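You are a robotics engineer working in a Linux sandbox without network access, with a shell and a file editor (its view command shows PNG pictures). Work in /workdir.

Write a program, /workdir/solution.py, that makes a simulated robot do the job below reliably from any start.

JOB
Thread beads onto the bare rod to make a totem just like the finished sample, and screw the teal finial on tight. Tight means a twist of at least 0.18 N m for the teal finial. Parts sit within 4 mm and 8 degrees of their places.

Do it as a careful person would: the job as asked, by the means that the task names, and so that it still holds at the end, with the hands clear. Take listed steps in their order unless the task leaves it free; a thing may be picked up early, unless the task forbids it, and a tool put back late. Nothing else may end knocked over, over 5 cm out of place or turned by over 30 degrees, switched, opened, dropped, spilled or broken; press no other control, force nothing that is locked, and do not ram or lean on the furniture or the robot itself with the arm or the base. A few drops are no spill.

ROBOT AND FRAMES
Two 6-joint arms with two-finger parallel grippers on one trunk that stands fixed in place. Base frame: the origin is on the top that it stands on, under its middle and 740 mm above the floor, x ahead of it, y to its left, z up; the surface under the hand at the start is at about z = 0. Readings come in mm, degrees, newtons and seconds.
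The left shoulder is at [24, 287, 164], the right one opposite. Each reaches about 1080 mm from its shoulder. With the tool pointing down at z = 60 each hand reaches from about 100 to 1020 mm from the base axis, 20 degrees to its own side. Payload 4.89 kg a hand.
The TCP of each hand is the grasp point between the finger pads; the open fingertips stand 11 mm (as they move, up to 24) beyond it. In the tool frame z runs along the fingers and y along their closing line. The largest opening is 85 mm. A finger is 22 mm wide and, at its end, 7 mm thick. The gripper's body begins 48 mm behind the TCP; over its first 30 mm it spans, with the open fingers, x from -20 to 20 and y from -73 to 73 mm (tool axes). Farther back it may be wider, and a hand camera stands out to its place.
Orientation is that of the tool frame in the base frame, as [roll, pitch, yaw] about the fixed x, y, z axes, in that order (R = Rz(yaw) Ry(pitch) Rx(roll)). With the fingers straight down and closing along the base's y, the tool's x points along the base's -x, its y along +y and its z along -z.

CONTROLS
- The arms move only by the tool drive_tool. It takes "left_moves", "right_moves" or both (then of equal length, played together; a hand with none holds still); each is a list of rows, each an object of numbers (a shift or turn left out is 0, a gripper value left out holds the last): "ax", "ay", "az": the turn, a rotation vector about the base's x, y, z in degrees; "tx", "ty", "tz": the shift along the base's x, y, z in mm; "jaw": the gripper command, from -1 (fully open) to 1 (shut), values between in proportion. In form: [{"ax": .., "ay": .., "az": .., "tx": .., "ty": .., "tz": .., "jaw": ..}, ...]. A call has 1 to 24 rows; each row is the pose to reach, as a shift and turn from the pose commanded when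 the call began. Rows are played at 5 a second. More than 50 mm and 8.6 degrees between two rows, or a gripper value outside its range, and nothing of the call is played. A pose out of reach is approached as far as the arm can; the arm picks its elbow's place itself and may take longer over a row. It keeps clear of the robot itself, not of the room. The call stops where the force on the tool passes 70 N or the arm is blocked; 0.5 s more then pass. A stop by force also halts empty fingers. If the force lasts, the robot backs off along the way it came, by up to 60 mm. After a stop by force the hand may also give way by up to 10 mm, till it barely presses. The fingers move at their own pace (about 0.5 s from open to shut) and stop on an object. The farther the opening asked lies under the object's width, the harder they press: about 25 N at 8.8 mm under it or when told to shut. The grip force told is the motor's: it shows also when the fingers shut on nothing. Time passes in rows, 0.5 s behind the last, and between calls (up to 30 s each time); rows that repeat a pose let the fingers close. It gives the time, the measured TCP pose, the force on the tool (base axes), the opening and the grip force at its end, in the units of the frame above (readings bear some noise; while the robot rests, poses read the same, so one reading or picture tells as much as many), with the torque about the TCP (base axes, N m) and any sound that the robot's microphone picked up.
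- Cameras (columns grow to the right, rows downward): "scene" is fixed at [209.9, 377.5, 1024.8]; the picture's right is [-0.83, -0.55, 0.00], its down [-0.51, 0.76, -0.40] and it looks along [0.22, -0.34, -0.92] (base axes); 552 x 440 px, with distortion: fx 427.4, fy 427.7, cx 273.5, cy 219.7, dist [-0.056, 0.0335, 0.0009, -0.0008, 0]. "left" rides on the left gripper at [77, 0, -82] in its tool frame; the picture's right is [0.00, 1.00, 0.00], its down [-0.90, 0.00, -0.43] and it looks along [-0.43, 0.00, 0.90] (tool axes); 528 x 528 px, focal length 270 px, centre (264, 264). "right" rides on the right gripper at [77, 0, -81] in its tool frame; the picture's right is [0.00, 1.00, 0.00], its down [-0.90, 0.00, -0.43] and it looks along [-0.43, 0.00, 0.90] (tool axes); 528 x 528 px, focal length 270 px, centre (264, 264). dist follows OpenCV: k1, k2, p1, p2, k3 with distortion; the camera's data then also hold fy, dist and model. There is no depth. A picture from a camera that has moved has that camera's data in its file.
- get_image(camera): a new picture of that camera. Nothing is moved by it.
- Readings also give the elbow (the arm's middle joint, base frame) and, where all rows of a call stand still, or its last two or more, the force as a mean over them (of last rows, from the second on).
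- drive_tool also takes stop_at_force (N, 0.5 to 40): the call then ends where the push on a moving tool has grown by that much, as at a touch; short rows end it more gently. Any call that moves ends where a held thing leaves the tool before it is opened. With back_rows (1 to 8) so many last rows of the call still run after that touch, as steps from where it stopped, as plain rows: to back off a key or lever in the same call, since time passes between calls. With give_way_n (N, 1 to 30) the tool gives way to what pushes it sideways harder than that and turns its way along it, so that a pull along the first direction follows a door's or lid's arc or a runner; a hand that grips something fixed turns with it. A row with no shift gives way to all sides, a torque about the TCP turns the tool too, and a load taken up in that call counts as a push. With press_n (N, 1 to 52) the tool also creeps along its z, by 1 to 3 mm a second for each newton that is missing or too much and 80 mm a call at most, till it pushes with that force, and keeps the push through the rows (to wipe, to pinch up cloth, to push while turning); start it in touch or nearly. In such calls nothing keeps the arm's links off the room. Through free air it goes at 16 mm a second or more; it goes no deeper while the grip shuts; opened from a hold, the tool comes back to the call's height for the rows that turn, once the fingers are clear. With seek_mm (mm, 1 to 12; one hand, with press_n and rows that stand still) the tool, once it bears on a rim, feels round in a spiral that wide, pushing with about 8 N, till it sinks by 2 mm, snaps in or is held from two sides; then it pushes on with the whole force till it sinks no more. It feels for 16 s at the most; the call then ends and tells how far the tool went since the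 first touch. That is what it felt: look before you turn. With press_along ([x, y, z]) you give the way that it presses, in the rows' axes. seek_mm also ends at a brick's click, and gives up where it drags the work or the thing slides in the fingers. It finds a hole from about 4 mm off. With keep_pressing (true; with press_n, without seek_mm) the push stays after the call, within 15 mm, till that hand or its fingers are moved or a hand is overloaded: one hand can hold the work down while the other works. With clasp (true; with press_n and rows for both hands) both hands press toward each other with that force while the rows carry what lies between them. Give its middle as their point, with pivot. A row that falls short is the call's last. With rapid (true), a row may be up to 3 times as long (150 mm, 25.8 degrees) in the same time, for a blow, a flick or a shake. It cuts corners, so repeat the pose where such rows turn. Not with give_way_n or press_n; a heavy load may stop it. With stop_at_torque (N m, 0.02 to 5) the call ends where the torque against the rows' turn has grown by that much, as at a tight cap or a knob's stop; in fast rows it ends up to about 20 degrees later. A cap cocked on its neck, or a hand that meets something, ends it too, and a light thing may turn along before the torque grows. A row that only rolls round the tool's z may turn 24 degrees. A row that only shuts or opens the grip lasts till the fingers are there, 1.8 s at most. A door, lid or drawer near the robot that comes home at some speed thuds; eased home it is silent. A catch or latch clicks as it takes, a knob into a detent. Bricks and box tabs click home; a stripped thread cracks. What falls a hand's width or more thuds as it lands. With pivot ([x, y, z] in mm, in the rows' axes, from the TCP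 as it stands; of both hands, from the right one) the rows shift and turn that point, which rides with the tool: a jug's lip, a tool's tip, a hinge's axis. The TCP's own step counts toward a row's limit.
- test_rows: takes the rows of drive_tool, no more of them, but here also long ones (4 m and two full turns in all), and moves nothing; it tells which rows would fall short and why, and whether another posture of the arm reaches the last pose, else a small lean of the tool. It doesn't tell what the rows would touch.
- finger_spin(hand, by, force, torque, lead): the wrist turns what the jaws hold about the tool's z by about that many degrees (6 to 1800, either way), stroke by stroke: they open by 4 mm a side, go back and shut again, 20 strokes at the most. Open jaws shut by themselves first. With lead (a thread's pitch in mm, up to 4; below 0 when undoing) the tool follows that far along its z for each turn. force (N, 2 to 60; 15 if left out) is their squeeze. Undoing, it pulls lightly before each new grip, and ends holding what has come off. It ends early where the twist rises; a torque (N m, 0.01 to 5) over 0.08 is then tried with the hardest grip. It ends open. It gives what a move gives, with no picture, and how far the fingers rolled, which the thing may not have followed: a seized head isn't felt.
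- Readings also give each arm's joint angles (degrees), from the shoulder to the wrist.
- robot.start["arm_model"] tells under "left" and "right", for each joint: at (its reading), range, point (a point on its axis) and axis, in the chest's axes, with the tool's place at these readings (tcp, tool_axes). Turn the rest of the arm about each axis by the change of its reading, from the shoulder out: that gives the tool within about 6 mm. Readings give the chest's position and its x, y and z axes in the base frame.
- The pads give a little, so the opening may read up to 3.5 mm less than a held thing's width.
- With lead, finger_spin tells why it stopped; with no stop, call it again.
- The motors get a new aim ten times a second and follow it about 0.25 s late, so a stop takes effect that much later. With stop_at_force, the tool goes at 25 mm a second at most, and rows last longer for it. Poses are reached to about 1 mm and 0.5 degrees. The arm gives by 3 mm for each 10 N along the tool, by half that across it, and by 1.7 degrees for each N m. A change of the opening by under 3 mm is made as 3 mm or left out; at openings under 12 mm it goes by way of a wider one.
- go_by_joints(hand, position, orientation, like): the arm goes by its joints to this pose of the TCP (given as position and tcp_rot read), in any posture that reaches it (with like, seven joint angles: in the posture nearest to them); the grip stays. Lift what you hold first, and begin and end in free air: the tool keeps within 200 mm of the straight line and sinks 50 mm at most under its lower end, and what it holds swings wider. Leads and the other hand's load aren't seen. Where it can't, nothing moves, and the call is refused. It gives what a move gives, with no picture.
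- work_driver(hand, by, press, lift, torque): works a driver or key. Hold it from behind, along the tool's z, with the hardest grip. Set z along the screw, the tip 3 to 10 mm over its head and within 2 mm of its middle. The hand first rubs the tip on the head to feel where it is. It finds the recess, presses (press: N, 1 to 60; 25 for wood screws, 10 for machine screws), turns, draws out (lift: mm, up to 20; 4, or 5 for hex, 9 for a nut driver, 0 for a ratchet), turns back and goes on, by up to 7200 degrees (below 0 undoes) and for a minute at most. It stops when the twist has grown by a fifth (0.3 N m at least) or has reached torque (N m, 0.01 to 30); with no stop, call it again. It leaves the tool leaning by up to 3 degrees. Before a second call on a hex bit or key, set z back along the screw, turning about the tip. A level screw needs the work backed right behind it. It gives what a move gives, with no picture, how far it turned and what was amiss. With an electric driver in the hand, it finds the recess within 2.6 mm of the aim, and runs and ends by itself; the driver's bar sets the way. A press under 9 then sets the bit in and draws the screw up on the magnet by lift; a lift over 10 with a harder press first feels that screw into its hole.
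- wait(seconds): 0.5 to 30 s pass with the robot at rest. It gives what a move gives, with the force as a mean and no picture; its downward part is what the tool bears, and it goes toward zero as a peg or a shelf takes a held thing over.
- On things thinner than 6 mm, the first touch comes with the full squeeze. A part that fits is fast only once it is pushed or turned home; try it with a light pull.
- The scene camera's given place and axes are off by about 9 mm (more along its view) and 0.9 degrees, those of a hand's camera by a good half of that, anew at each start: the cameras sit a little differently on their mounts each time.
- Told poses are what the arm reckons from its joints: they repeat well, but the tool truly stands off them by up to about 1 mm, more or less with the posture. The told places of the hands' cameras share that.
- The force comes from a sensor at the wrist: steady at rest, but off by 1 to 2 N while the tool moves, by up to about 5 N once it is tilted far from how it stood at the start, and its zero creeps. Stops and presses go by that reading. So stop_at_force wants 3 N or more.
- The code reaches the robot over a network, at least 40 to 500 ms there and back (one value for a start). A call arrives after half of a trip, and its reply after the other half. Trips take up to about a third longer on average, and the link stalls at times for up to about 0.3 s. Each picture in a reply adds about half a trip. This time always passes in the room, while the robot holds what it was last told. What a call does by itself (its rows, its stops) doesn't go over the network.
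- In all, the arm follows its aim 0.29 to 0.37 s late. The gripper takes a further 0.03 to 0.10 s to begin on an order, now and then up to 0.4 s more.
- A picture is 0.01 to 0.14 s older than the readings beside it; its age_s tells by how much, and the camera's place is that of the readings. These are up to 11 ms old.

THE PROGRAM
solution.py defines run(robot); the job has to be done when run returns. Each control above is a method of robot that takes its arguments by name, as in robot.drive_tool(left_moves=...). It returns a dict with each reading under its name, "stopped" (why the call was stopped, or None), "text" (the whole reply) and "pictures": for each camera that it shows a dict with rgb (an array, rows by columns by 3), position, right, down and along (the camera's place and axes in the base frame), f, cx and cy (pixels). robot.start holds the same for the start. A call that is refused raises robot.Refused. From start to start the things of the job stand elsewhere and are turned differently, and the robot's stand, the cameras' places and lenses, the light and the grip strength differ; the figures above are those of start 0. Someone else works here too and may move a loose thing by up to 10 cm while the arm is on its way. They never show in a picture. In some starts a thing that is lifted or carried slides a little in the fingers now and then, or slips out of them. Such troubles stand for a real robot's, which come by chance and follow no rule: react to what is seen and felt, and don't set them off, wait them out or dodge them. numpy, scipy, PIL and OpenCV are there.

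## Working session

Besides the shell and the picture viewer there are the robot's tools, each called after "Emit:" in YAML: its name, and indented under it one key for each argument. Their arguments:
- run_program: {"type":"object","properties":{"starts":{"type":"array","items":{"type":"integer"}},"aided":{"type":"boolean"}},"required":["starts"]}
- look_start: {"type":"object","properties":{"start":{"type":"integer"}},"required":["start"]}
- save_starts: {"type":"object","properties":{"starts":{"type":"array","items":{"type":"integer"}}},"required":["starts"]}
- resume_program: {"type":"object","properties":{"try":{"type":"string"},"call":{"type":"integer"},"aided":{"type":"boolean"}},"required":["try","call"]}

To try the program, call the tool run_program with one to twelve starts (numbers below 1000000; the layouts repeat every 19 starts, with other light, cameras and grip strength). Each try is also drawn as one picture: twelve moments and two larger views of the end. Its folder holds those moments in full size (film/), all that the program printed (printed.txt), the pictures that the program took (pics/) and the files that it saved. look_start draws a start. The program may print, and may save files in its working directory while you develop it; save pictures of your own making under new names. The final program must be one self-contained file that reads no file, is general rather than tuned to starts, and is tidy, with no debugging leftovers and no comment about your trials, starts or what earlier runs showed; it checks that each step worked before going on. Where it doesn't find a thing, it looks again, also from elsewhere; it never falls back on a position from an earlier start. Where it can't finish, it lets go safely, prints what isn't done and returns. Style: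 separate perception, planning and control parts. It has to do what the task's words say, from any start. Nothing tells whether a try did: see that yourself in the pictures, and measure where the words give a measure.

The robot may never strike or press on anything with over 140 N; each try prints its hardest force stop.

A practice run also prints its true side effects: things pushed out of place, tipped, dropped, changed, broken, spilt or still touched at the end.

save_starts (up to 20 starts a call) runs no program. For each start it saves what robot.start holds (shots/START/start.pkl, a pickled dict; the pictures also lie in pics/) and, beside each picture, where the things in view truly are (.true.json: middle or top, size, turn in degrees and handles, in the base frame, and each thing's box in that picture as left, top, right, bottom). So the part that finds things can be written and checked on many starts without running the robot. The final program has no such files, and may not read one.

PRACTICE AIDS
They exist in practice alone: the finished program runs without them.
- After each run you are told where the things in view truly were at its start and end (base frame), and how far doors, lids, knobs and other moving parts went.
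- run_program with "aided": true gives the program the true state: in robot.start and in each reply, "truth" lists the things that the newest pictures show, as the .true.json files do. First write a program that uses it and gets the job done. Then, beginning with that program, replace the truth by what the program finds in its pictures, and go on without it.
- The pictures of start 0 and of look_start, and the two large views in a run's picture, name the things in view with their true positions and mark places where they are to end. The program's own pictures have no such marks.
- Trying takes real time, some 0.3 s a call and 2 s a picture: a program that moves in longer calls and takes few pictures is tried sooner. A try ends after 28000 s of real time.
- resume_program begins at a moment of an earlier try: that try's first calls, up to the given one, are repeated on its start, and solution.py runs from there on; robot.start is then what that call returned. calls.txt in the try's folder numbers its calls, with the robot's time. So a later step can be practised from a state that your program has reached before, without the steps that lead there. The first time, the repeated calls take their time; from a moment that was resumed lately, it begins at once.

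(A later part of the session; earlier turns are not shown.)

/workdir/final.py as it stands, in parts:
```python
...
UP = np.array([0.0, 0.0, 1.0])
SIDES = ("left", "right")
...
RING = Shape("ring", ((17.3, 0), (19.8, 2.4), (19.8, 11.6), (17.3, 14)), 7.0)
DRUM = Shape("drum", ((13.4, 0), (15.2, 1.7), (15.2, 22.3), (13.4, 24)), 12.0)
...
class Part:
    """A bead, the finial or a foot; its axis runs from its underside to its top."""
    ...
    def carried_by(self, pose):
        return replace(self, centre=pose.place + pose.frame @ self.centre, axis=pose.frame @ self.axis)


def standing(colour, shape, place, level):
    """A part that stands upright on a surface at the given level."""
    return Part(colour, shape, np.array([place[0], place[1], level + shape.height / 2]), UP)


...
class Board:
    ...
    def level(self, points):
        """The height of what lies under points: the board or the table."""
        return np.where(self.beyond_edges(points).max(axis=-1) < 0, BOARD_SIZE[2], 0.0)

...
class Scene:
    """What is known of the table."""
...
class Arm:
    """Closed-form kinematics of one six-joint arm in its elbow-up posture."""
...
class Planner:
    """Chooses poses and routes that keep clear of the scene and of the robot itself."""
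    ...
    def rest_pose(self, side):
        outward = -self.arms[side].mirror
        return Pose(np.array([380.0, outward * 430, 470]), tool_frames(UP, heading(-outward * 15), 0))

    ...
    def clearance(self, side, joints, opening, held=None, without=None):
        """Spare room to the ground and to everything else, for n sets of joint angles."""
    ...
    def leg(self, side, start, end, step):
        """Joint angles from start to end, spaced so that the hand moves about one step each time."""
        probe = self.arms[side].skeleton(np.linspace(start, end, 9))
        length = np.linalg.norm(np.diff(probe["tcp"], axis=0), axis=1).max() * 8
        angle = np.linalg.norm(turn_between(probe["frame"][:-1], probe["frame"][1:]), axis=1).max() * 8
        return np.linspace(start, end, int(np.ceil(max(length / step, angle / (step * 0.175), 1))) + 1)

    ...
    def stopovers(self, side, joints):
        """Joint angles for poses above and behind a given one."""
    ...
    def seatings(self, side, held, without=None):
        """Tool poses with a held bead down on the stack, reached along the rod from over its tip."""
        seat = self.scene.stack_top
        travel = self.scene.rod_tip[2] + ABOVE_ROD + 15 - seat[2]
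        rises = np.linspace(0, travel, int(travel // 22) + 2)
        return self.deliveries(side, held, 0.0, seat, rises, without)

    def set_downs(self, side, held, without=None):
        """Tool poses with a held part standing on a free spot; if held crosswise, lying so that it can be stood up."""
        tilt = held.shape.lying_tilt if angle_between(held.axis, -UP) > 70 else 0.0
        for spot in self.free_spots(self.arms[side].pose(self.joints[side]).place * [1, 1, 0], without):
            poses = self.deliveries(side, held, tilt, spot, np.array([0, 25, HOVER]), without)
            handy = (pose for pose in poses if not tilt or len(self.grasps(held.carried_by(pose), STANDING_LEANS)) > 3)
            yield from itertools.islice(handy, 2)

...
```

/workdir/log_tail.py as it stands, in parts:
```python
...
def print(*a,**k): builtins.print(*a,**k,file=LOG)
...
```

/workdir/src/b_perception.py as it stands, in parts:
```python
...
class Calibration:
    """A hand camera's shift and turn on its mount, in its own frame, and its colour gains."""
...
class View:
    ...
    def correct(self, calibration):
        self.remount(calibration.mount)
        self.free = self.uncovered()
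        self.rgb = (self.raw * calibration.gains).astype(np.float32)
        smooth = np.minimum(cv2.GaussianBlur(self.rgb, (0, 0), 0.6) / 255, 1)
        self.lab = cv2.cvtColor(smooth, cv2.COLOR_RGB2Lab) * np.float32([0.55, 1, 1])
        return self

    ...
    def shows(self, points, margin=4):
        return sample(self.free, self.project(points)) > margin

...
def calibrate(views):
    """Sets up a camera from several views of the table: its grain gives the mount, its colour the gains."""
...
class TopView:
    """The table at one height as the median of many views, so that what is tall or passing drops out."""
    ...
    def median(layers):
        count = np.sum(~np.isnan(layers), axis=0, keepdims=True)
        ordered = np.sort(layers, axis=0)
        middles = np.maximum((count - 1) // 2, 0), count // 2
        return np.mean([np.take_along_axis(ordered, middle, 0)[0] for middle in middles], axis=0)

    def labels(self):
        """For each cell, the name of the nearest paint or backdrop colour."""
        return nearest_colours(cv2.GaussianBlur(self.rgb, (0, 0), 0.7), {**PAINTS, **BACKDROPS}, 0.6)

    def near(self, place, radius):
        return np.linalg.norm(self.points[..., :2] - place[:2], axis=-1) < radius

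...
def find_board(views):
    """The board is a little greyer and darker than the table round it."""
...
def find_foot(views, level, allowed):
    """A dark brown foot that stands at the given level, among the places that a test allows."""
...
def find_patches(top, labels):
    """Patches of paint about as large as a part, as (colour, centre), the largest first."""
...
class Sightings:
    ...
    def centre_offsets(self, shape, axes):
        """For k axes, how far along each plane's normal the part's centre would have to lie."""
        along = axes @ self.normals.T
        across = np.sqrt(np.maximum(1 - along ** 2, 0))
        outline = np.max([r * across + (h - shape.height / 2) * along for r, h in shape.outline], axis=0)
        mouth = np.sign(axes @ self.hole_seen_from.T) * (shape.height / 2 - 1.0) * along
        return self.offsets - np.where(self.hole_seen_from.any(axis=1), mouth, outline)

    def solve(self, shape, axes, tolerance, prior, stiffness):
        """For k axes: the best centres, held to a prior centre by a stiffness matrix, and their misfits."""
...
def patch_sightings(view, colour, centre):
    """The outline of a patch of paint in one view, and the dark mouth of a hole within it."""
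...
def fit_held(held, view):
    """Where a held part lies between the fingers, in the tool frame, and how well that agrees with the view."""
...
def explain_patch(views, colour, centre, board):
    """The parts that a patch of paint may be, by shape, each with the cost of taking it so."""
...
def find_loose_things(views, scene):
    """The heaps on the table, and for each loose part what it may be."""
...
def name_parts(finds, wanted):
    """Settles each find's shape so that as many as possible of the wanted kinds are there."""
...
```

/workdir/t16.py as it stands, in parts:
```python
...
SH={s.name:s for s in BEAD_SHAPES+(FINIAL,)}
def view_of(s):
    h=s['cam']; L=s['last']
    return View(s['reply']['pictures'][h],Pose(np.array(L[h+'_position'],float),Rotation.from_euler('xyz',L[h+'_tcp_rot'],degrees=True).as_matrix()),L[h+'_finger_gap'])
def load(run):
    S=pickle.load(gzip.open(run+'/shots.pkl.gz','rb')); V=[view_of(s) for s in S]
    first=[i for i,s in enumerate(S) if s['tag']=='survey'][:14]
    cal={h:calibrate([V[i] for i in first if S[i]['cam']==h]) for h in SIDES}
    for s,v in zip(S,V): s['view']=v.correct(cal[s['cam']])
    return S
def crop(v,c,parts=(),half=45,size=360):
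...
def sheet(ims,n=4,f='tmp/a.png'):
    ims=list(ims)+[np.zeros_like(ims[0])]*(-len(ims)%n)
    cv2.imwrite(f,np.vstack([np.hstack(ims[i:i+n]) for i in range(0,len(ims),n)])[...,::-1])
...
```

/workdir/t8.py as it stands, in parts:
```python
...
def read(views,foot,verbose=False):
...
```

```bash
cd /workdir && for n in 102 110; do cat runs/027_start$n/log.txt | cut -c1-400; done; ls -la runs/027_start1{00,02,04,08,10}/shots*
```

```text
[33 t=61] survey 15 foot [374.4, 75.1] None [('teal finial', [347.8, -123.3, 26.2], 111)]
    look from [414.5, -96.9, 141.1] at [647.4, -55.0, 110.0]
    look from [414.5, -96.6, 225.0] at [647.4, -55.0, 195.0]
    look from [414.8, -96.6, 315.6] at [647.4, -55.0, 285.0]
    read [(97, 13), (89, 13), (89, 12), (89, 13), (88, 13)]
The sample, from the bottom up: blue disc, white ring, red drum, green cone, yellow ball, white disc, black ring, green drum, orange cone, blue ball, yellow disc, red ring, teal finial
[47 t=105] picked blue disc left lean 39 held [7.4, 0.0, 15.8] gap 55.6 grip 30.9
    in hand: diff [0.3, 0.0, 0.4] 0 deg agree 1.00 
    lower -> 0.5 F [0.7, -0.9, -1.4]
[57 t=133] on stack blue disc True
[65 t=153] picked white ring right lean 39 held [6.9, 0.0, 19.8] gap 39.6 grip 30.5
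    in hand: diff [1.3, 0.0, -2.2] 0 deg agree 0.89 SLID
    in hand: diff [0.4, 0.0, 0.1] 0 deg agree 0.88 
    lower -> 1.1 F [0.1, 0.0, 1.3]
[76 t=182] on stack white ring True
Trouble: the red drum is not where it was seen.
[111 t=253] survey 13 foot [374.3, 74.8] None [('teal finial', [348.0, -123.3, 26.3], 112), ('red drum', [185.1, 227.0, 15.2], 90)]
[119 t=278] picked red drum left lean 48 held [1.4, 0.0, 17.4] gap 30.8 grip 30.6
Trouble: no clear way to the rod.
Trouble: no clear way to a free spot.
Trouble: no clear way to a free spot.
Trouble: no clear way to a free spot.
Trouble: no clear way to a free spot.
Stopped: a step failed again and again.
    lower -> 11.8 F [0.3, -0.2, 0.3]
Not done: the finial is not on, and these beads are not threaded: red drum, green cone, yellow ball, white disc, black ring, green drum, orange cone, blue ball, yellow disc, red ring.
calls 125 time 307.4
[33 t=56] survey 15 foot [374.3, 126.4] None [('green cone', [203.3, -100.5, 20.0], 25), ('teal finial', [308.6, -7.0, 26.2], 110)]
    look from [417.0, -80.8, 135.1] at [642.7, -79.8, 110.0]
    look from [417.0, -80.4, 220.1] at [642.7, -79.8, 195.0]
    look from [417.5, -80.3, 310.5] at [642.7, -79.8, 285.0]
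    read [(90, 13), (82, 12), (82, 13), (81, 13), (80, 13)]
The sample, from the bottom up: blue disc, white ring, red drum, green cone, yellow ball, white disc, black ring, green drum, orange cone, blue ball, yellow disc, red ring, teal finial
[47 t=97] picked blue disc left lean 39 held [6.7, 0.0, 15.9] gap 56.8 grip 43.7
    in hand: diff [0.0, 0.0, -0.5] 0 deg agree 0.98 
    lower -> -0.2 F [-1.4, -0.2, 1.8]
[57 t=124] on stack blue disc True
[65 t=143] picked white ring right lean 39 held [7.0, 0.0, 19.1] gap 40.0 grip 44.0
    in hand: diff [2.7, 0.0, -4.0] 0 deg agree 0.82 SLID
Trouble: no clear way to the rod.
Trouble: no clear way to a free spot.
Trouble: no clear way to a free spot.
Trouble: no clear way to a free spot.
Trouble: no clear way to a free spot.
Trouble: no clear way to a free spot.
Stopped: a step failed again and again.
    lower -> 2.5 F [0.7, -0.9, 0.2]
Not done: the finial is not on, and these beads are not threaded: white ring, red drum, green cone, yellow ball, white disc, black ring, green drum, orange cone, blue ball, yellow disc, red ring.
calls 74 time 180.8
-rw-r--r-- 1 agent agent 56142557 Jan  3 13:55 runs/027_start100/shots.pkl.gz
-rw-r--r-- 1 agent agent 21827274 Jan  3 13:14 runs/027_start102/shots.pkl.gz
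-rw-r--r-- 1 agent agent 39621427 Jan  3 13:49 runs/027_start104/shots.pkl.gz
-rw-r--r-- 1 agent agent 85007017 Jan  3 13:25 runs/027_start108/shots.pkl.gz
-rw-r--r-- 1 agent agent 12205347 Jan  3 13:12 runs/027_start110/shots.pkl.gz
```

View /workdir/runs/027_start102/film.png

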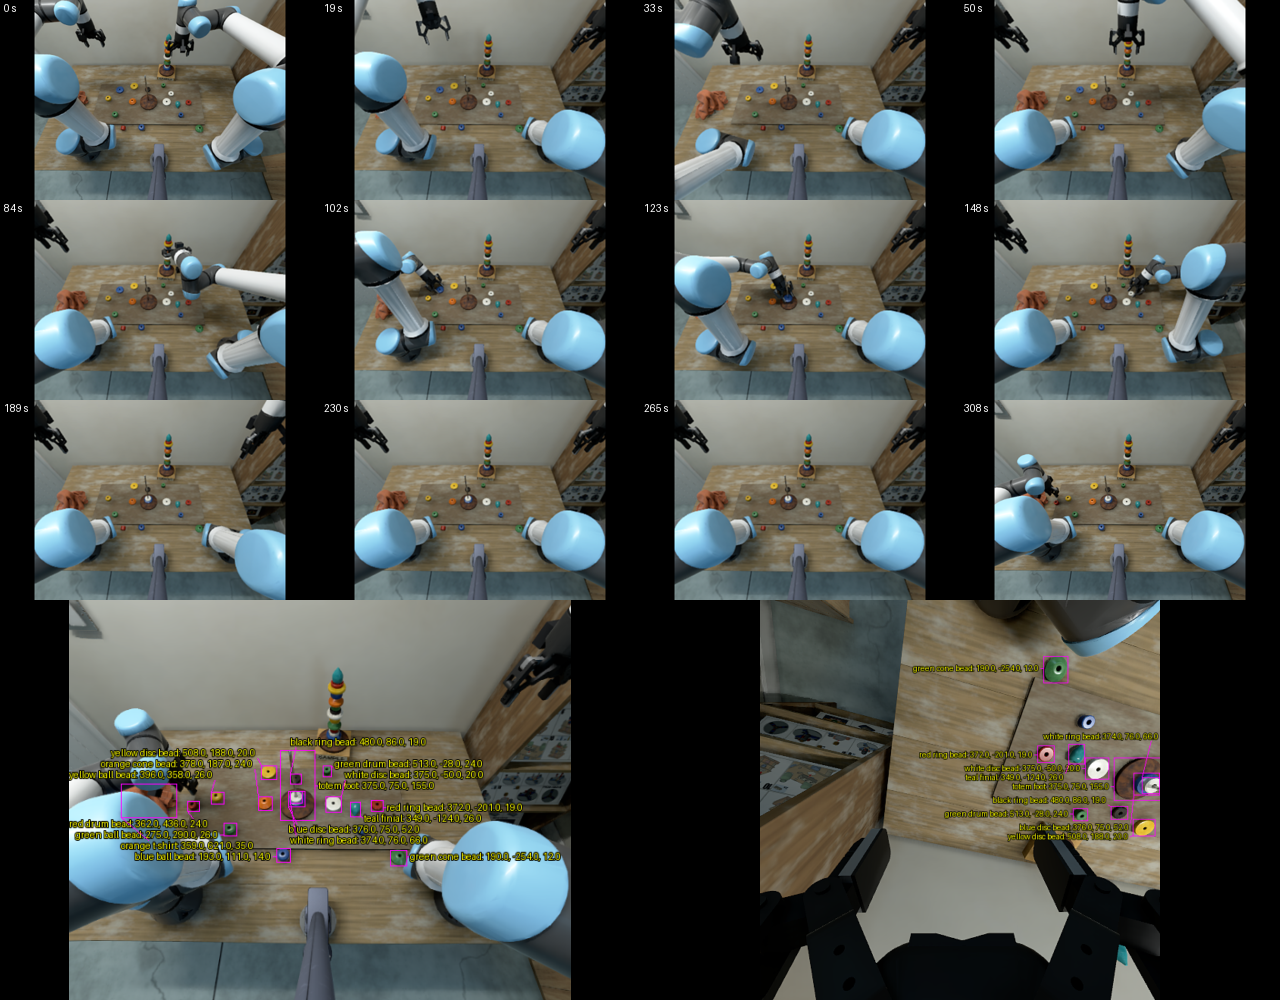

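Emit:
save_starts:
  starts: [102,110,108]

```text
shots/102: start.pkl, pics/000_scene.true.json, pics/000_right.true.json, pics/000_left.true.json
shots/110: start.pkl, pics/000_scene.true.json, pics/000_right.true.json, pics/000_left.true.json
shots/108: start.pkl, pics/000_scene.true.json, pics/000_right.true.json, pics/000_left.true.json
```

```bash
cd /workdir && cat > t24.py <<'EOF'
from t16 import *
def rebuild(run,lo,hi,stack=()):
    S=load(run); V=[s['view'] for s in S if s['tag']=='survey' and lo<s['n']<=hi]
    sc=Scene(); sc.board=find_board(V); sc.foot=find_foot(V,12.,lambda p:sc.board.level(p)>0); sc.sample=find_foot(V,35.,lambda p:np.linalg.norm(p-sc.foot.centre,axis=-1)>130)
    sc.heaps,finds=find_loose_things(V,sc); sc.stack=list(stack); sc.loose=name_parts(finds,PAT[len(stack):])
    return S,V,sc,finds
PAT=tuple((c,SH[s]) for c,s in (x.split() for x in 'blue disc, white ring, red drum, green cone, yellow ball, white disc, black ring, green drum, orange cone, blue ball, yellow disc, red ring, teal finial'.split(', ')))
def planner_at(run,start,sc,n):
    tr=pickle.load(open(run+'/trace.pkl','rb')); st=pickle.load(open(f'shots/{start}/start.pkl','rb'))
    J=lambda L:{s:np.array(L[s+'_joint angles'])[Arm.MOVING] for s in SIDES}
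    L=[t for t in tr if t[0]<=n][-1][3]
    P=Planner(st,sc,J(L)); P.resting={s:P.arms[s].solve(P.rest_pose(s).place[None],P.rest_pose(s).frame[None])[0][0] for s in SIDES}
    return P,L
if __name__=='__main__':
    for run,start,lo,hi,k,n in (('runs/027_start102',102,76,111,2,119),('runs/027_start110',110,0,33,1,69)):
        S,V,sc,f=rebuild(run,lo,hi,PAT[:k]); pickle.dump((sc,[(s['n'],s['view']) for s in S if s['tag']=='has_slid']),open(f'tmp/sc{start}.pkl','wb'))
EOF
python t24.py; sed -n '108,125p' runs/027_start102/calls.txt; sed -n '60,74p' runs/027_start110/calls.txt
```

```text
108 249.0 s drive_tool
109 249.3 s get_image
110 253.4 s drive_tool
111 253.7 s get_image
112 264.7 s drive_tool
113 268.6 s drive_tool
114 268.9 s get_image
115 270.3 s drive_tool
116 273.1 s drive_tool
117 275.3 s drive_tool
118 276.6 s drive_tool
119 278.0 s drive_tool
120 283.1 s drive_tool
121 293.6 s drive_tool
122 302.2 s drive_tool
123 303.5 s wait
124 305.0 s drive_tool
125 307.4 s drive_tool
60 134.6 s get_image
61 135.9 s drive_tool
62 138.7 s drive_tool
63 140.5 s drive_tool
64 141.7 s drive_tool
65 142.9 s drive_tool
66 147.0 s drive_tool
67 147.1 s get_image
68 154.9 s drive_tool
69 165.2 s drive_tool
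70 174.0 s drive_tool
71 176.1 s drive_tool
72 177.2 s wait
73 178.6 s drive_tool
74 180.8 s drive_tool
```

```bash
cd /workdir && cat > t25.py <<'EOF'
from t24 import *
sc,vs=pickle.load(open('tmp/sc102.pkl','rb'))
sc.loose=[p for p in sc.loose if p.name!='red drum']
for p in sc.loose: p.shape=SH[p.shape.name]
P,L=planner_at('runs/027_start102',102,sc,119)
a=np.radians(48); held=Part('red',DRUM,np.array([1.4,0,17.4]),np.array([-np.sin(a),0,-np.cos(a)]))
print(L['left_position'],L['left_tcp_rot'],P.joints['left'])
print('clearance at start',P.clearance('left',P.joints['left'][None],30.4,held))
ps=P.seatings('left',held); print(len(ps))
so=P.stopovers('left',P.joints['left']); print(so, np.minimum(*P.clearance('left',so,30.4,held)))
for s in so:
    st=P.leg('left',P.joints['left'],s,12.); print(np.minimum(*P.clearance('left',st,30.4,held)).round(0)[:16])
print('---110')
sc,vs=pickle.load(open('tmp/sc110.pkl','rb'))
sc.loose=[p for p in sc.loose if p.name!='white ring']
P,L=planner_at('runs/027_start110',110,sc,66)
a=np.radians(39)
for c in ([7,0,19.1],[8.3,0,17.],[9.7,0,15.1]):
    held=Part('white',RING,np.array(c),np.array([-np.sin(a),0,-np.cos(a)]))
    print(c,len(P.seatings('right',held)),len(list(P.set_downs('right',held))))
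n,v=vs[-1]; h0=Part('white',RING,np.array([7,0,19.1]),held.axis)
ims=[crop(v,h0.carried_by(v.tool).centre,[h0.carried_by(v.tool),held.carried_by(v.tool)],size=500)]
sc,vs=pickle.load(open('tmp/sc102.pkl','rb'))
n,v=vs[-2]; h0=Part('white',RING,np.array([6.9,0,19.8]),held.axis)
ims.append(crop(v,h0.carried_by(v.tool).centre,[h0.carried_by(v.tool),fit_held(h0,v)[0].carried_by(v.tool)],size=500))
sheet(ims,2)
EOF
python t25.py
```

```text
[198.5, 226.1, 87.0] [-179.2, -42.1, 175.5] [ 12.4  -4.8 135.2  88.7  83.9   5.9]
clearance at start (array([51.19]), array([55.17]))
0
[[ 11.02   2.88 127.67  88.76  84.82   4.87]
 [ 10.     7.21 117.28  82.62  85.5    4.1 ]
 [ 12.4   -9.21 131.61  80.71  83.9    5.9 ]
 [ 10.65   1.43 121.88  81.48  85.07   4.59]
 [ 12.4  -14.46 124.15  67.99  83.9    5.9 ]
 [ 10.65  -3.53 115.17  69.82  85.07   4.59]
 [ 12.4  -17.63 109.91  50.58  83.9    5.9 ]
 [ 10.65  -7.09 101.8   52.88  85.07   4.59]
 [ 12.4  -16.16  92.7   34.84  83.9    5.9 ]
 [ 10.65  -6.23  84.89  36.83  85.07   4.59]
 [ 12.4  -12.01  75.7   21.99  83.9    5.9 ]
 [ 10.65  -2.35  67.46  23.29  85.07   4.59]] [32.63 55.35 55.17 55.3  55.17 55.3  55.17 55.3  55.17 55.3  55.17 55.3 ]
[51. 49. 49. 46. 40. 36. 33.]
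[51. 52. 54. 50. 48. 47. 48. 49. 52. 55. 55. 55.]
[51. 55. 55. 55. 55.]
[51. 54. 55. 55. 55. 55. 55. 55. 55.]
[51. 55. 55. 55. 55. 55. 55. 55. 55. 55. 55.]
[51. 55. 55. 55. 55. 55. 55. 55. 55. 55. 55. 55. 55.]
[51. 55. 55. 55. 55. 55. 55. 55. 55. 55. 55. 55. 55. 55. 55. 55.]
[51. 55. 55. 55. 55. 55. 55. 55. 55. 55. 55. 55. 55. 55. 55. 55.]
[51. 55. 55. 55. 55. 55. 55. 55. 55. 55. 55. 55. 55. 55. 55. 55.]
[51. 55. 55. 55. 55. 55. 55. 55. 55. 55. 55. 55. 55. 55. 55. 55.]
[51. 55. 55. 55. 55. 55. 55. 55. 55. 55. 55. 55. 55. 55. 55. 55.]
[51. 55. 55. 55. 55. 55. 55. 55. 55. 55. 55. 55. 55. 55. 55. 55.]
---110
[7, 0, 19.1] 21 10
[8.3, 0, 17.0] 0 0
[9.7, 0, 15.1] 0 0
```

View /workdir/tmp/a.png

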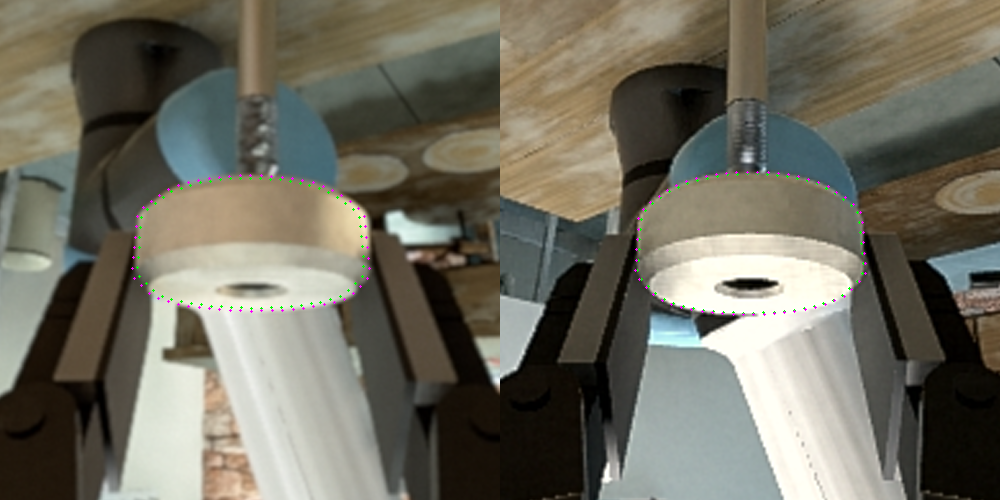

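```bash
cd /workdir && grep -H SLID runs/0*/log.txt | cut -c6-190 | tail -50; echo; python - <<'EOF'
import re,glob,numpy as np
D=[]
for f in glob.glob('runs/0[12]*/log.txt'):
    for l in open(f):
        m=re.search(r'in hand: diff (\[.*?\]) (\d+) deg agree ([\d.]+).*prior err (\[.*?\]) fit err (\[.*?\])',l)
        if m: D.append((eval(m[1]),int(m[2]),float(m[3]),eval(m[4]),eval(m[5]),f))
print(len(D)); pe=np.array([np.linalg.norm(d[3]) for d in D]); print(np.percentile(pe,[50,90,97,99,100]))
for d in D:
    if np.linalg.norm(d[3])>2.6: print(d)
EOF
```

```text
015_start29/log.txt:    in hand: diff [-1.8, 0.0, 2.4] 1 deg agree 0.88 SLID | prior err [-0.2, 1.6, -0.1] fit err [-0.2, -1.4, -0.6] tilt 1
016_start43/log.txt:    in hand: diff [10.9, 0.0, -7.0] 11 deg agree 0.74 SLID | prior err [-0.2, 0.3, 0.2] fit err [-11.1, -0.4, 7.1] tilt 0
016_start47/log.txt:    in hand: diff [-1.2, 0.0, 2.2] 1 deg agree 1.00 SLID | prior err [-0.1, -0.3, -0.4] fit err [-2.1, 0.9, -1.4] tilt 0
016_start47/log.txt:    in hand: diff [12.0, 0.0, -9.6] 4 deg agree 0.77 SLID | prior err [0.5, -0.5, -2.4] fit err [-11.8, 0.2, 7.0] tilt 0
023_start42/log.txt:    in hand: diff [1.2, 0.0, -1.5] 9 deg agree 0.92 SLID | prior err [-0.4, 0.6, 0.6] fit err [1.2, -0.3, 1.0] tilt 0
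023_start51/log.txt:    in hand: diff [-1.0, 0.0, 2.3] 1 deg agree 1.00 SLID | prior err [0.6, -0.6, 0.3] fit err [-1.4, 0.5, -0.9] tilt 0
026_start54/log.txt:    in hand: diff [-1.7, 0.0, 2.2] 1 deg agree 0.81 SLID | prior err [0.6, 0.1, 0.0] fit err [-1.8, 1.5, -0.6] tilt 0
027_start101/log.txt:    in hand: diff [-0.8, 0.0, 2.0] 8 deg agree 0.81 SLID
027_start102/log.txt:    in hand: diff [1.3, 0.0, -2.2] 0 deg agree 0.89 SLID
027_start103/log.txt:    in hand: diff [-1.8, 0.0, 1.8] 0 deg agree 0.75 SLID
027_start107/log.txt:    in hand: diff [0.9, 0.0, -1.1] 10 deg agree 0.78 SLID
027_start110/log.txt:    in hand: diff [2.7, 0.0, -4.0] 0 deg agree 0.82 SLID

335
[0.81240384 1.63758248 2.32159426 2.50131947 3.56791255]
([0.1, 0.0, 1.4], 4, 0.8, [2.0, -1.2, 2.7], [1.0, -0.4, 2.1], 'runs/023_start47/log.txt')
([-2.4, 0.0, 2.6], 1, 0.67, [-0.6, -2.5, -0.5], [-0.6, 1.1, -1.0], 'runs/026_start54/log.txt')
```

```bash
cd /workdir && tail -32 runs/027_start108/log.txt | cut -c1-260; head -28 runs/027_start100/log.txt | grep -v 'look from' | cut -c1-300
```

```text
[259 t=582] on stack yellow disc True
[267 t=600] picked red ring right lean 39 held [7.3, 0.0, 19.0] gap 38.1 grip 28.2
      [268 drive_tool] {} stopped in row 15 (right hand): the held thing left the tool; the commanded pose is now the measured one ['heard: thud'] [350.7, 67.1, 361.1]
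Trouble: the red ring has left the right hand.
[298 t=656] survey 3 foot [345.3, 69.9] None [('teal finial', [380.8, -116.9, 26.2], 109)]
    look from [245.3, 147.8, 369.7] at [345.3, 69.9, 276.0]
    look from [318.4, 193.7, 369.7] at [345.3, 69.9, 276.0]
[302 t=667] on stack red ring False
Trouble: the red ring is not to be seen.
[331 t=716] survey 3 foot [345.4, 69.9] None [('teal finial', [380.9, -116.7, 26.3], 109)]
    look from [321.5, -78.5, 378.1] at [345.4, 69.9, 276.0]
    look from [461.0, -25.8, 377.3] at [345.4, 69.9, 276.0]
[335 t=729] on stack red ring False
Trouble: the red ring is not to be seen.
[364 t=780] survey 3 foot [345.6, 69.6] None [('teal finial', [380.9, -116.9, 26.4], 108)]
    look from [245.1, 147.2, 370.4] at [345.6, 69.6, 276.0]
    look from [318.9, 193.4, 369.8] at [345.6, 69.6, 276.0]
[368 t=792] on stack red ring False
Trouble: the red ring is not to be seen.
[397 t=841] survey 3 foot [345.4, 70.0] None [('teal finial', [380.9, -116.8, 26.3], 112)]
    look from [320.7, -78.8, 377.9] at [345.4, 70.0, 276.0]
    look from [461.2, -25.5, 377.6] at [345.4, 70.0, 276.0]
[401 t=854] on stack red ring False
Trouble: the red ring is not to be seen.
[430 t=904] survey 3 foot [345.4, 69.8] None [('teal finial', [380.9, -116.9, 26.4], 108)]
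    look from [244.1, 146.5, 369.8] at [345.4, 69.8, 276.0]
    look from [318.0, 193.2, 370.5] at [345.4, 69.8, 276.0]
[434 t=916] on stack red ring False
Trouble: the red ring is not to be seen.
Stopped: a step failed again and again.
Not done: the finial is not on, and these beads are not threaded: red ring.
calls 435 time 919.9
[33 t=65] survey 14 foot [394.6, 9.8] None [('yellow ball', [346.6, 428.5, 19.6], 90)]
    read [(90, 13), (85, 13), (83, 13), (82, 13), (82, 13)]
    read [(93, 13), (86, 13), (85, 14), (85, 13), (85, 13)]
Trouble: the parts that were found do not make up the sample.
[78 t=172] survey 14 foot [394.7, 9.9] None [('yellow ball', [346.9, 428.4, 19.6], 90)]
    read [(91, 13), (85, 13), (84, 13), (83, 13), (82, 13)]
    read [(95, 13), (88, 13), (86, 13), (86, 12), (85, 13)]
Trouble: the parts that were found do not make up the sample.
[120 t=270] survey 15 foot [394.6, 9.9] None [('yellow ball', [346.8, 428.1, 19.6], 90)]
    read [(90, 13), (83, 13), (82, 13), (82, 13), (82, 13)]
The sample, from the bottom up: blue disc, white ring, red drum, green cone, yellow ball, white disc, black ring, green drum, orange cone, blue ball, yellow disc, red ring, teal finial
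[133 t=307] picked blue disc left lean 39 held [7.0, 0.0, 16.0] gap 56.8 grip 20.0
    in hand: diff [-0.6, 0.0, 0.2] 0 deg agree 0.97 
```

```bash
cd /workdir && cat > t26.py <<'EOF'
from t24 import *
ims=[]
for run,rng,k in (('runs/027_start108',((269,298),(302,331),(335,364)),11),('runs/027_start100',((0,33),(45,78),(88,120)),0)):
  for lo,hi in rng:
    S,V,sc,f=rebuild(run,lo,hi,PAT[:k]); pickle.dump((V,sc),open(f'tmp/sv_{run[-3:]}_{hi}.pkl','wb'))
    print([(p.name,p.centre[:2].round().tolist()) for p in sc.loose] if k else Counter(PAT)-Counter(p.kind for p in sc.loose) and [c+s.name for c,s in Counter(PAT)-Counter(p.kind for p in sc.loose)] or [(p.name,p.centre[:2].round().tolist()) for p in sc.loose])
    top=TopView(V,22.); c=((sc.foot.centre[:2]-top.points[0,0,:2])/2).astype(int)
    ims.append(cv2.resize(np.clip(top.rgb[c[0]-100:c[0]+100,c[1]-100:c[1]+100],0,255).astype(np.uint8),(400,400)))
sheet(ims,3)
EOF
python t26.py
```

```text
[('green ball', [275.0, 290.0]), ('blue drum', [275.0, -140.0]), ('teal finial', [381.0, -117.0])]
[('green ball', [275.0, 290.0]), ('teal finial', [381.0, -117.0]), ('blue drum', [275.0, -140.0])]
[('green ball', [275.0, 290.0]), ('teal finial', [381.0, -117.0]), ('blue drum', [275.0, -140.0])]
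['reddrum']
['reddrum']
[('yellow disc', [348.0, 156.0]), ('blue disc', [498.0, 240.0]), ('white disc', [365.0, -100.0]), ('green cone', [304.0, -282.0]), ('orange cone', [356.0, 240.0]), ('green ball', [256.0, 237.0]), ('white ring', [490.0, -131.0]), ('blue ball', [174.0, -69.0]), ('red ring', [476.0, -317.0]), ('black ring', [459.0, 153.0]), ('yellow ball', [347.0, 428.0]), ('blue drum', [267.0, -193.0]), ('green drum', [480.0, -186.0]), ('teal finial', [368.0, -189.0]), ('red drum', [271.0, -41.0])]
```

View /workdir/tmp/a.png

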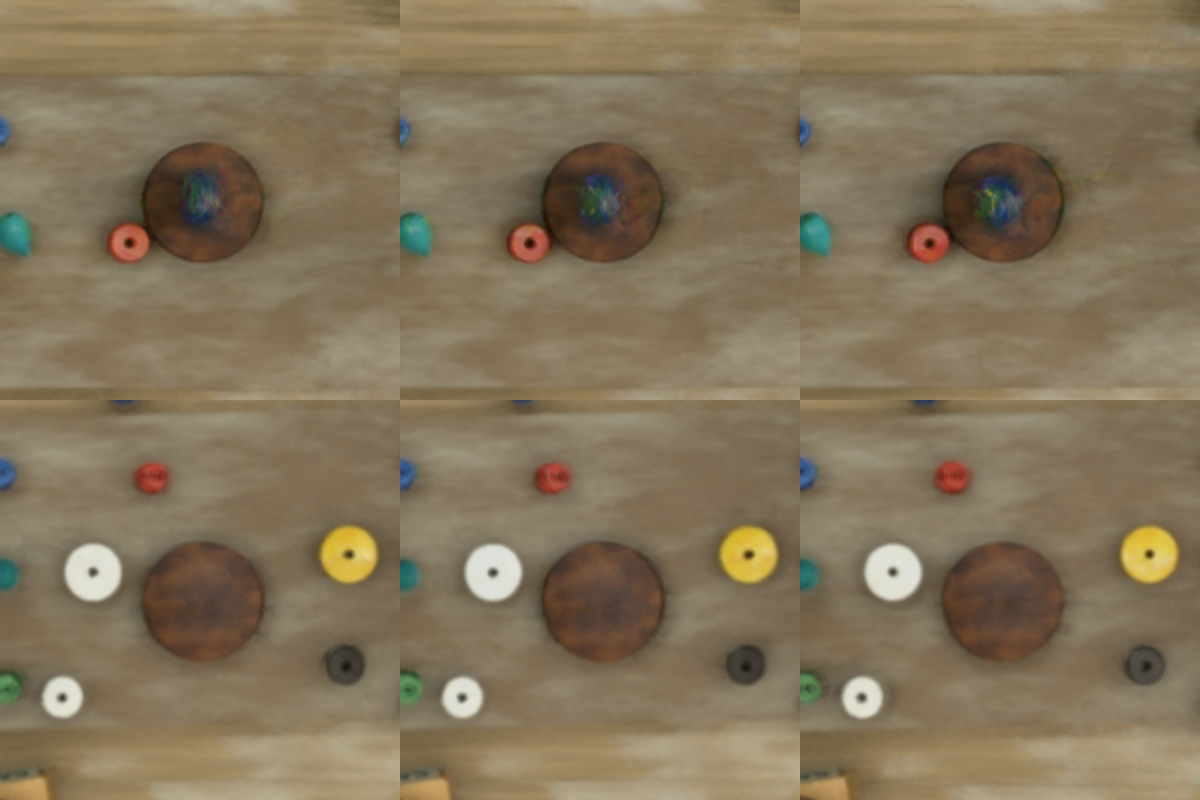

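```bash
cd /workdir && cat > t27.py <<'EOF'
from t24 import *
ims=[]
for f,c in (('108_298',(385,-4,22)),('108_331',(385,-4,22)),('108_364',(385,-4,22)),('100_33',(271,-41,22)),('100_78',(271,-41,22)),('100_120',(271,-41,22))):
    V,sc=pickle.load(open(f'tmp/sv_{f}.pkl','rb')); c=np.array(c,float)
    top=TopView(V,22.); lab=top.labels(); m=top.near(c,15)
    print(f,Counter(lab[m].tolist()),np.median(top.rgb[m],axis=0),[(k,p.round()) for k,p in find_patches(top,lab) if np.linalg.norm(p-c)<30])
    print('   ',[(p.name,round(co,2)) for p,co in explain_patch(V,'red',c,sc.board).values()])
EOF
python t27.py; ls tmp/*.pkl | wc -l; ls data 2>/dev/null | head; ls runs/*/shots.pkl.gz | wc -l; nproc; free -g | head -2
```

```text
108_298 Counter({'cloth': 142, 'table': 18, 'red': 14}) [187.11 105.03  81.67] []
    [('red ring', np.float64(2.07))]
108_331 Counter({'cloth': 143, 'table': 18, 'red': 13}) [180.22  97.72  80.5 ] []
    [('red ring', np.float64(2.46))]
108_364 Counter({'cloth': 123, 'red': 48, 'orange': 2, 'foot': 1}) [178.25  88.49  74.21] []
    []
100_33 Counter({'red': 101, 'cloth': 71}) [150.74  61.59  45.41] []
    [('red drum', np.float64(0.96))]
100_78 Counter({'cloth': 102, 'red': 70}) [151.29  64.38  49.43] []
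    [('red drum', np.float64(1.08))]
100_120 Counter({'red': 123, 'cloth': 49}) [151.63  61.7   45.55] [('red', array([271., -41.,  22.]))]
    [('red drum', np.float64(0.95))]
28
14
2
               total        used        free      shared  buff/cache   available
Mem:               3           0           2           0           1           3
```

```bash
cd /workdir && cat > t28.py <<'EOF'
from t24 import *
ims=[]
for f,c in (('108_364',(385,-4,22)),('108_298',(385,-4,22))):
    V,sc=pickle.load(open(f'tmp/sv_{f}.pkl','rb')); c=np.array(c,float)
    p=standing('red',RING,c,12)
    for v in V:
        if v.shows(c[None])[0]:
            s=patch_sightings(v,'red',c)
            im=crop(v,c,[p],size=200)
            if s:
                miss=s[0].centre_offsets(RING,UP[None])[0]-s[0].normals@p.centre
                cv2.putText(im,'%.1f %.1f %.1f'%tuple(np.percentile(miss,[10,50,90])),(3,15),0,0.5,(255,255,255),1)
            ims.append(im)
sheet(ims,6)
EOF
python t28.py; ls tmp/*.pkl; ls runs/*/shots.pkl.gz; ls
```

```text
tmp/cal.pkl
tmp/cal_007_start23.pkl
tmp/cal_007_start31.pkl
tmp/cal_011_start19.pkl
tmp/cal_011_start21.pkl
tmp/cal_011_start22.pkl
tmp/cal_011_start26.pkl
tmp/cal_011_start27.pkl
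tmp/cal_011_start29.pkl
tmp/cal_011_start30.pkl
tmp/cal_011_start37.pkl
tmp/sc102.pkl
tmp/sc110.pkl
tmp/scene_011_start19.pkl
tmp/scene_011_start21.pkl
tmp/scene_011_start22.pkl
tmp/scene_011_start26.pkl
tmp/scene_011_start27.pkl
tmp/scene_011_start29.pkl
tmp/scene_011_start30.pkl
tmp/scene_011_start37.pkl
tmp/shots.pkl
tmp/sv_100_120.pkl
tmp/sv_100_33.pkl
tmp/sv_100_78.pkl
tmp/sv_108_298.pkl
tmp/sv_108_331.pkl
tmp/sv_108_364.pkl
runs/026_start42/shots.pkl.gz
runs/026_start54/shots.pkl.gz
runs/027_start100/shots.pkl.gz
runs/027_start101/shots.pkl.gz
runs/027_start102/shots.pkl.gz
runs/027_start103/shots.pkl.gz
runs/027_start104/shots.pkl.gz
runs/027_start105/shots.pkl.gz
runs/027_start106/shots.pkl.gz
runs/027_start107/shots.pkl.gz
runs/027_start108/shots.pkl.gz
runs/027_start109/shots.pkl.gz
runs/027_start110/shots.pkl.gz
runs/027_start111/shots.pkl.gz
__pycache__
aided_tail.py
all.txt
build.py
calib_test.py
crops.py
data_tail.py
ed.py
fake.py
fin_tail.py
fin_tail2.py
fin_tail3.py
fin_tail4.py
fin_tail5.py
fin_tail6.py
fin_tail7.py
final.py
lib0.py
log_tail.py
meas.py
pdev.py
pics
runs
sheet.py
shots
solution.py
src
stage_tail.py
start0
t1.py
t10.py
t11.py
t12.py
t13.py
t14.py
t15.py
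t16.py
t17.py
t18.py
t19.py
t2.py
t20.py
t21.py
t22.py
t23.py
t24.py
t25.py
t26.py
t27.py
t28.py
t3.py
t4.py
t5.py
t6.py
t7.py
t8.py
t9.py
t_cov.py
t_dry.py
t_kin.py
t_outline.py
t_plan.py
tmp
```

View /workdir/tmp/a.png

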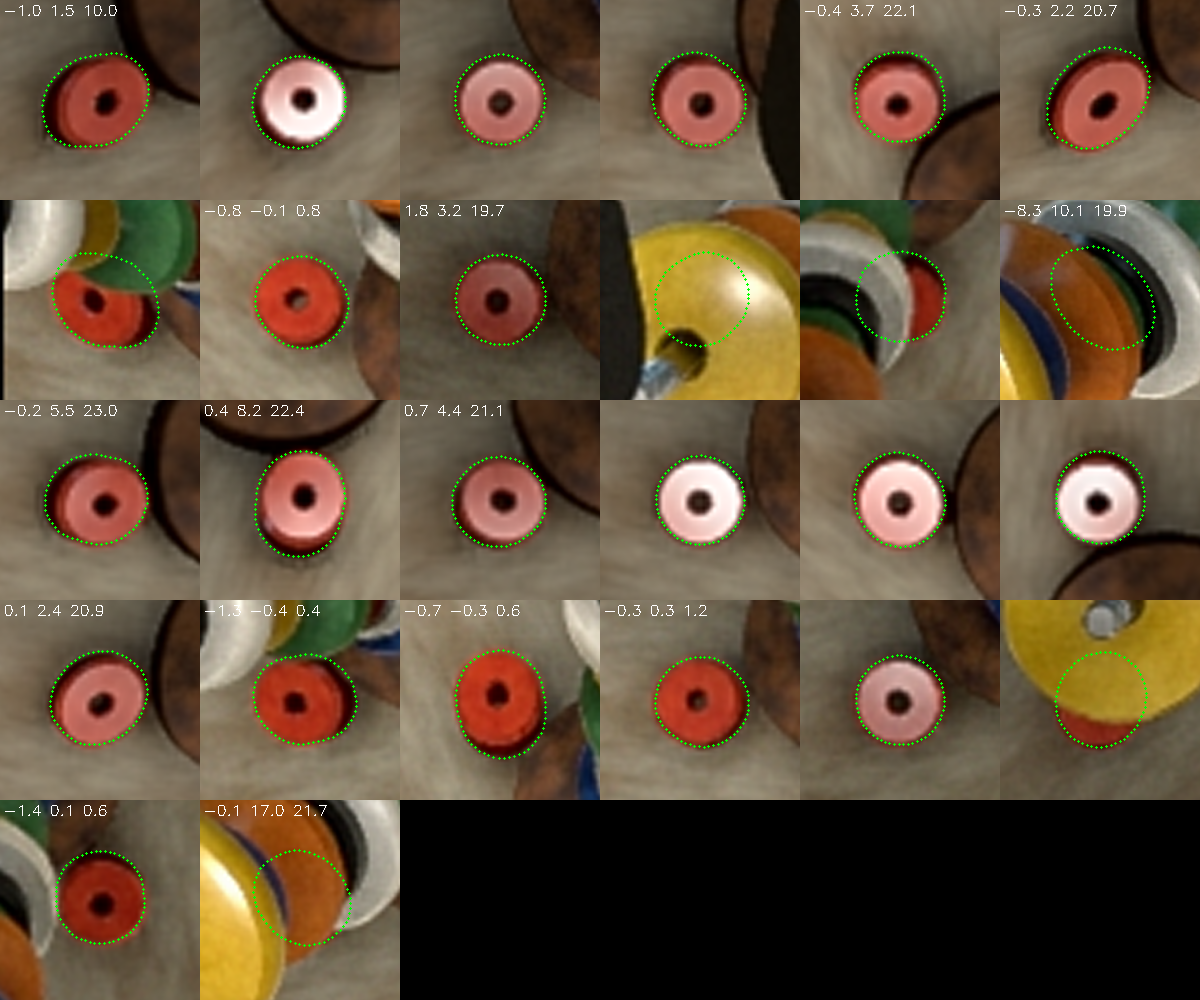

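```bash
cd /workdir && rm -f tmp/sv_*.pkl tmp/shots.pkl && mkdir -p sv && cat > mk_sv.py <<'EOF'
"""extracts each survey of the given runs into sv/ (small files)"""
from t16 import *
import os,re
for run in sys.argv[1:]:
    S=pickle.load(gzip.open(run+'/shots.pkl.gz','rb')); groups=[]; prev=None
    L=open(run+'/log.txt').read().split('\n')
    ends=[int(re.search(r'\[(\d+) t=',l)[1]) for l in L if '] survey' in l]
    ons=[int(re.search(r'\[(\d+) t=',l)[1]) for l in L if 'on stack' in l and 'True' in l]
    S=[s for s in S if s['tag']=='survey']
    groups=[[s for s in S if a<s['n']<=b] for a,b in zip([0]+ends,ends)]
    cal={h:vars(calibrate([view_of(s) for s in groups[0] if s['cam']==h])) for h in SIDES}
    for g,e in zip(groups,ends):
        pickle.dump((g,cal,sum(o<e for o in ons)),gzip.open(f'sv/{os.path.basename(run)}_{e}.pkl.gz','wb',1))
EOF
cat > t_sv.py <<'EOF'
from t24 import *
import glob,time,os
def get(f):
    g,cal,k=pickle.load(gzip.open(f,'rb')); V=[view_of(s).correct(Calibration(**cal[s['cam']])) for s in g]
    sc=Scene(); sc.stack=list(PAT[:k]); sc.board=find_board(V); sc.foot=find_foot(V,12.,lambda p:sc.board.level(p)>0); sc.sample=find_foot(V,35.,lambda p:np.linalg.norm(p-sc.foot.centre,axis=-1)>130)
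    return V,sc
if __name__=='__main__':
    out={}; files=sorted(glob.glob('sv/*.gz'))[int(sys.argv[2])::2]
    for f in files:
        V,sc=get(f); t=time.time(); h,finds=find_loose_things(V,sc); t=time.time()-t
        parts=name_parts(finds,PAT[len(sc.stack):])
        out[f]=([(p.name,p.centre,p.tilt,fi[p.shape][1]) for p,fi in zip(parts,finds)],[c+' '+s.name for c,s in Counter(PAT[len(sc.stack):])-Counter(p.kind for p in parts)],t,(h.depth>0).sum()*4)
    pickle.dump(out,open(f'tmp/res_{sys.argv[1]}_{sys.argv[2]}.pkl','wb'))
EOF
export OMP_NUM_THREADS=1 OPENBLAS_NUM_THREADS=1; time python mk_sv.py runs/026_start42 runs/026_start54 runs/027_start1*; ls sv | wc -l; du -sh sv; df -h . | tail -1
time (python t_sv.py old 0 & python t_sv.py old 1; wait)
```

```text
40
314M	sv
/dev/vda        252G  3.6G   78G   5% /
real	1m5.381s
user	1m6.884s
sys	0m4.177s

real	2m37.511s
user	4m33.090s
sys	0m4.894s
```

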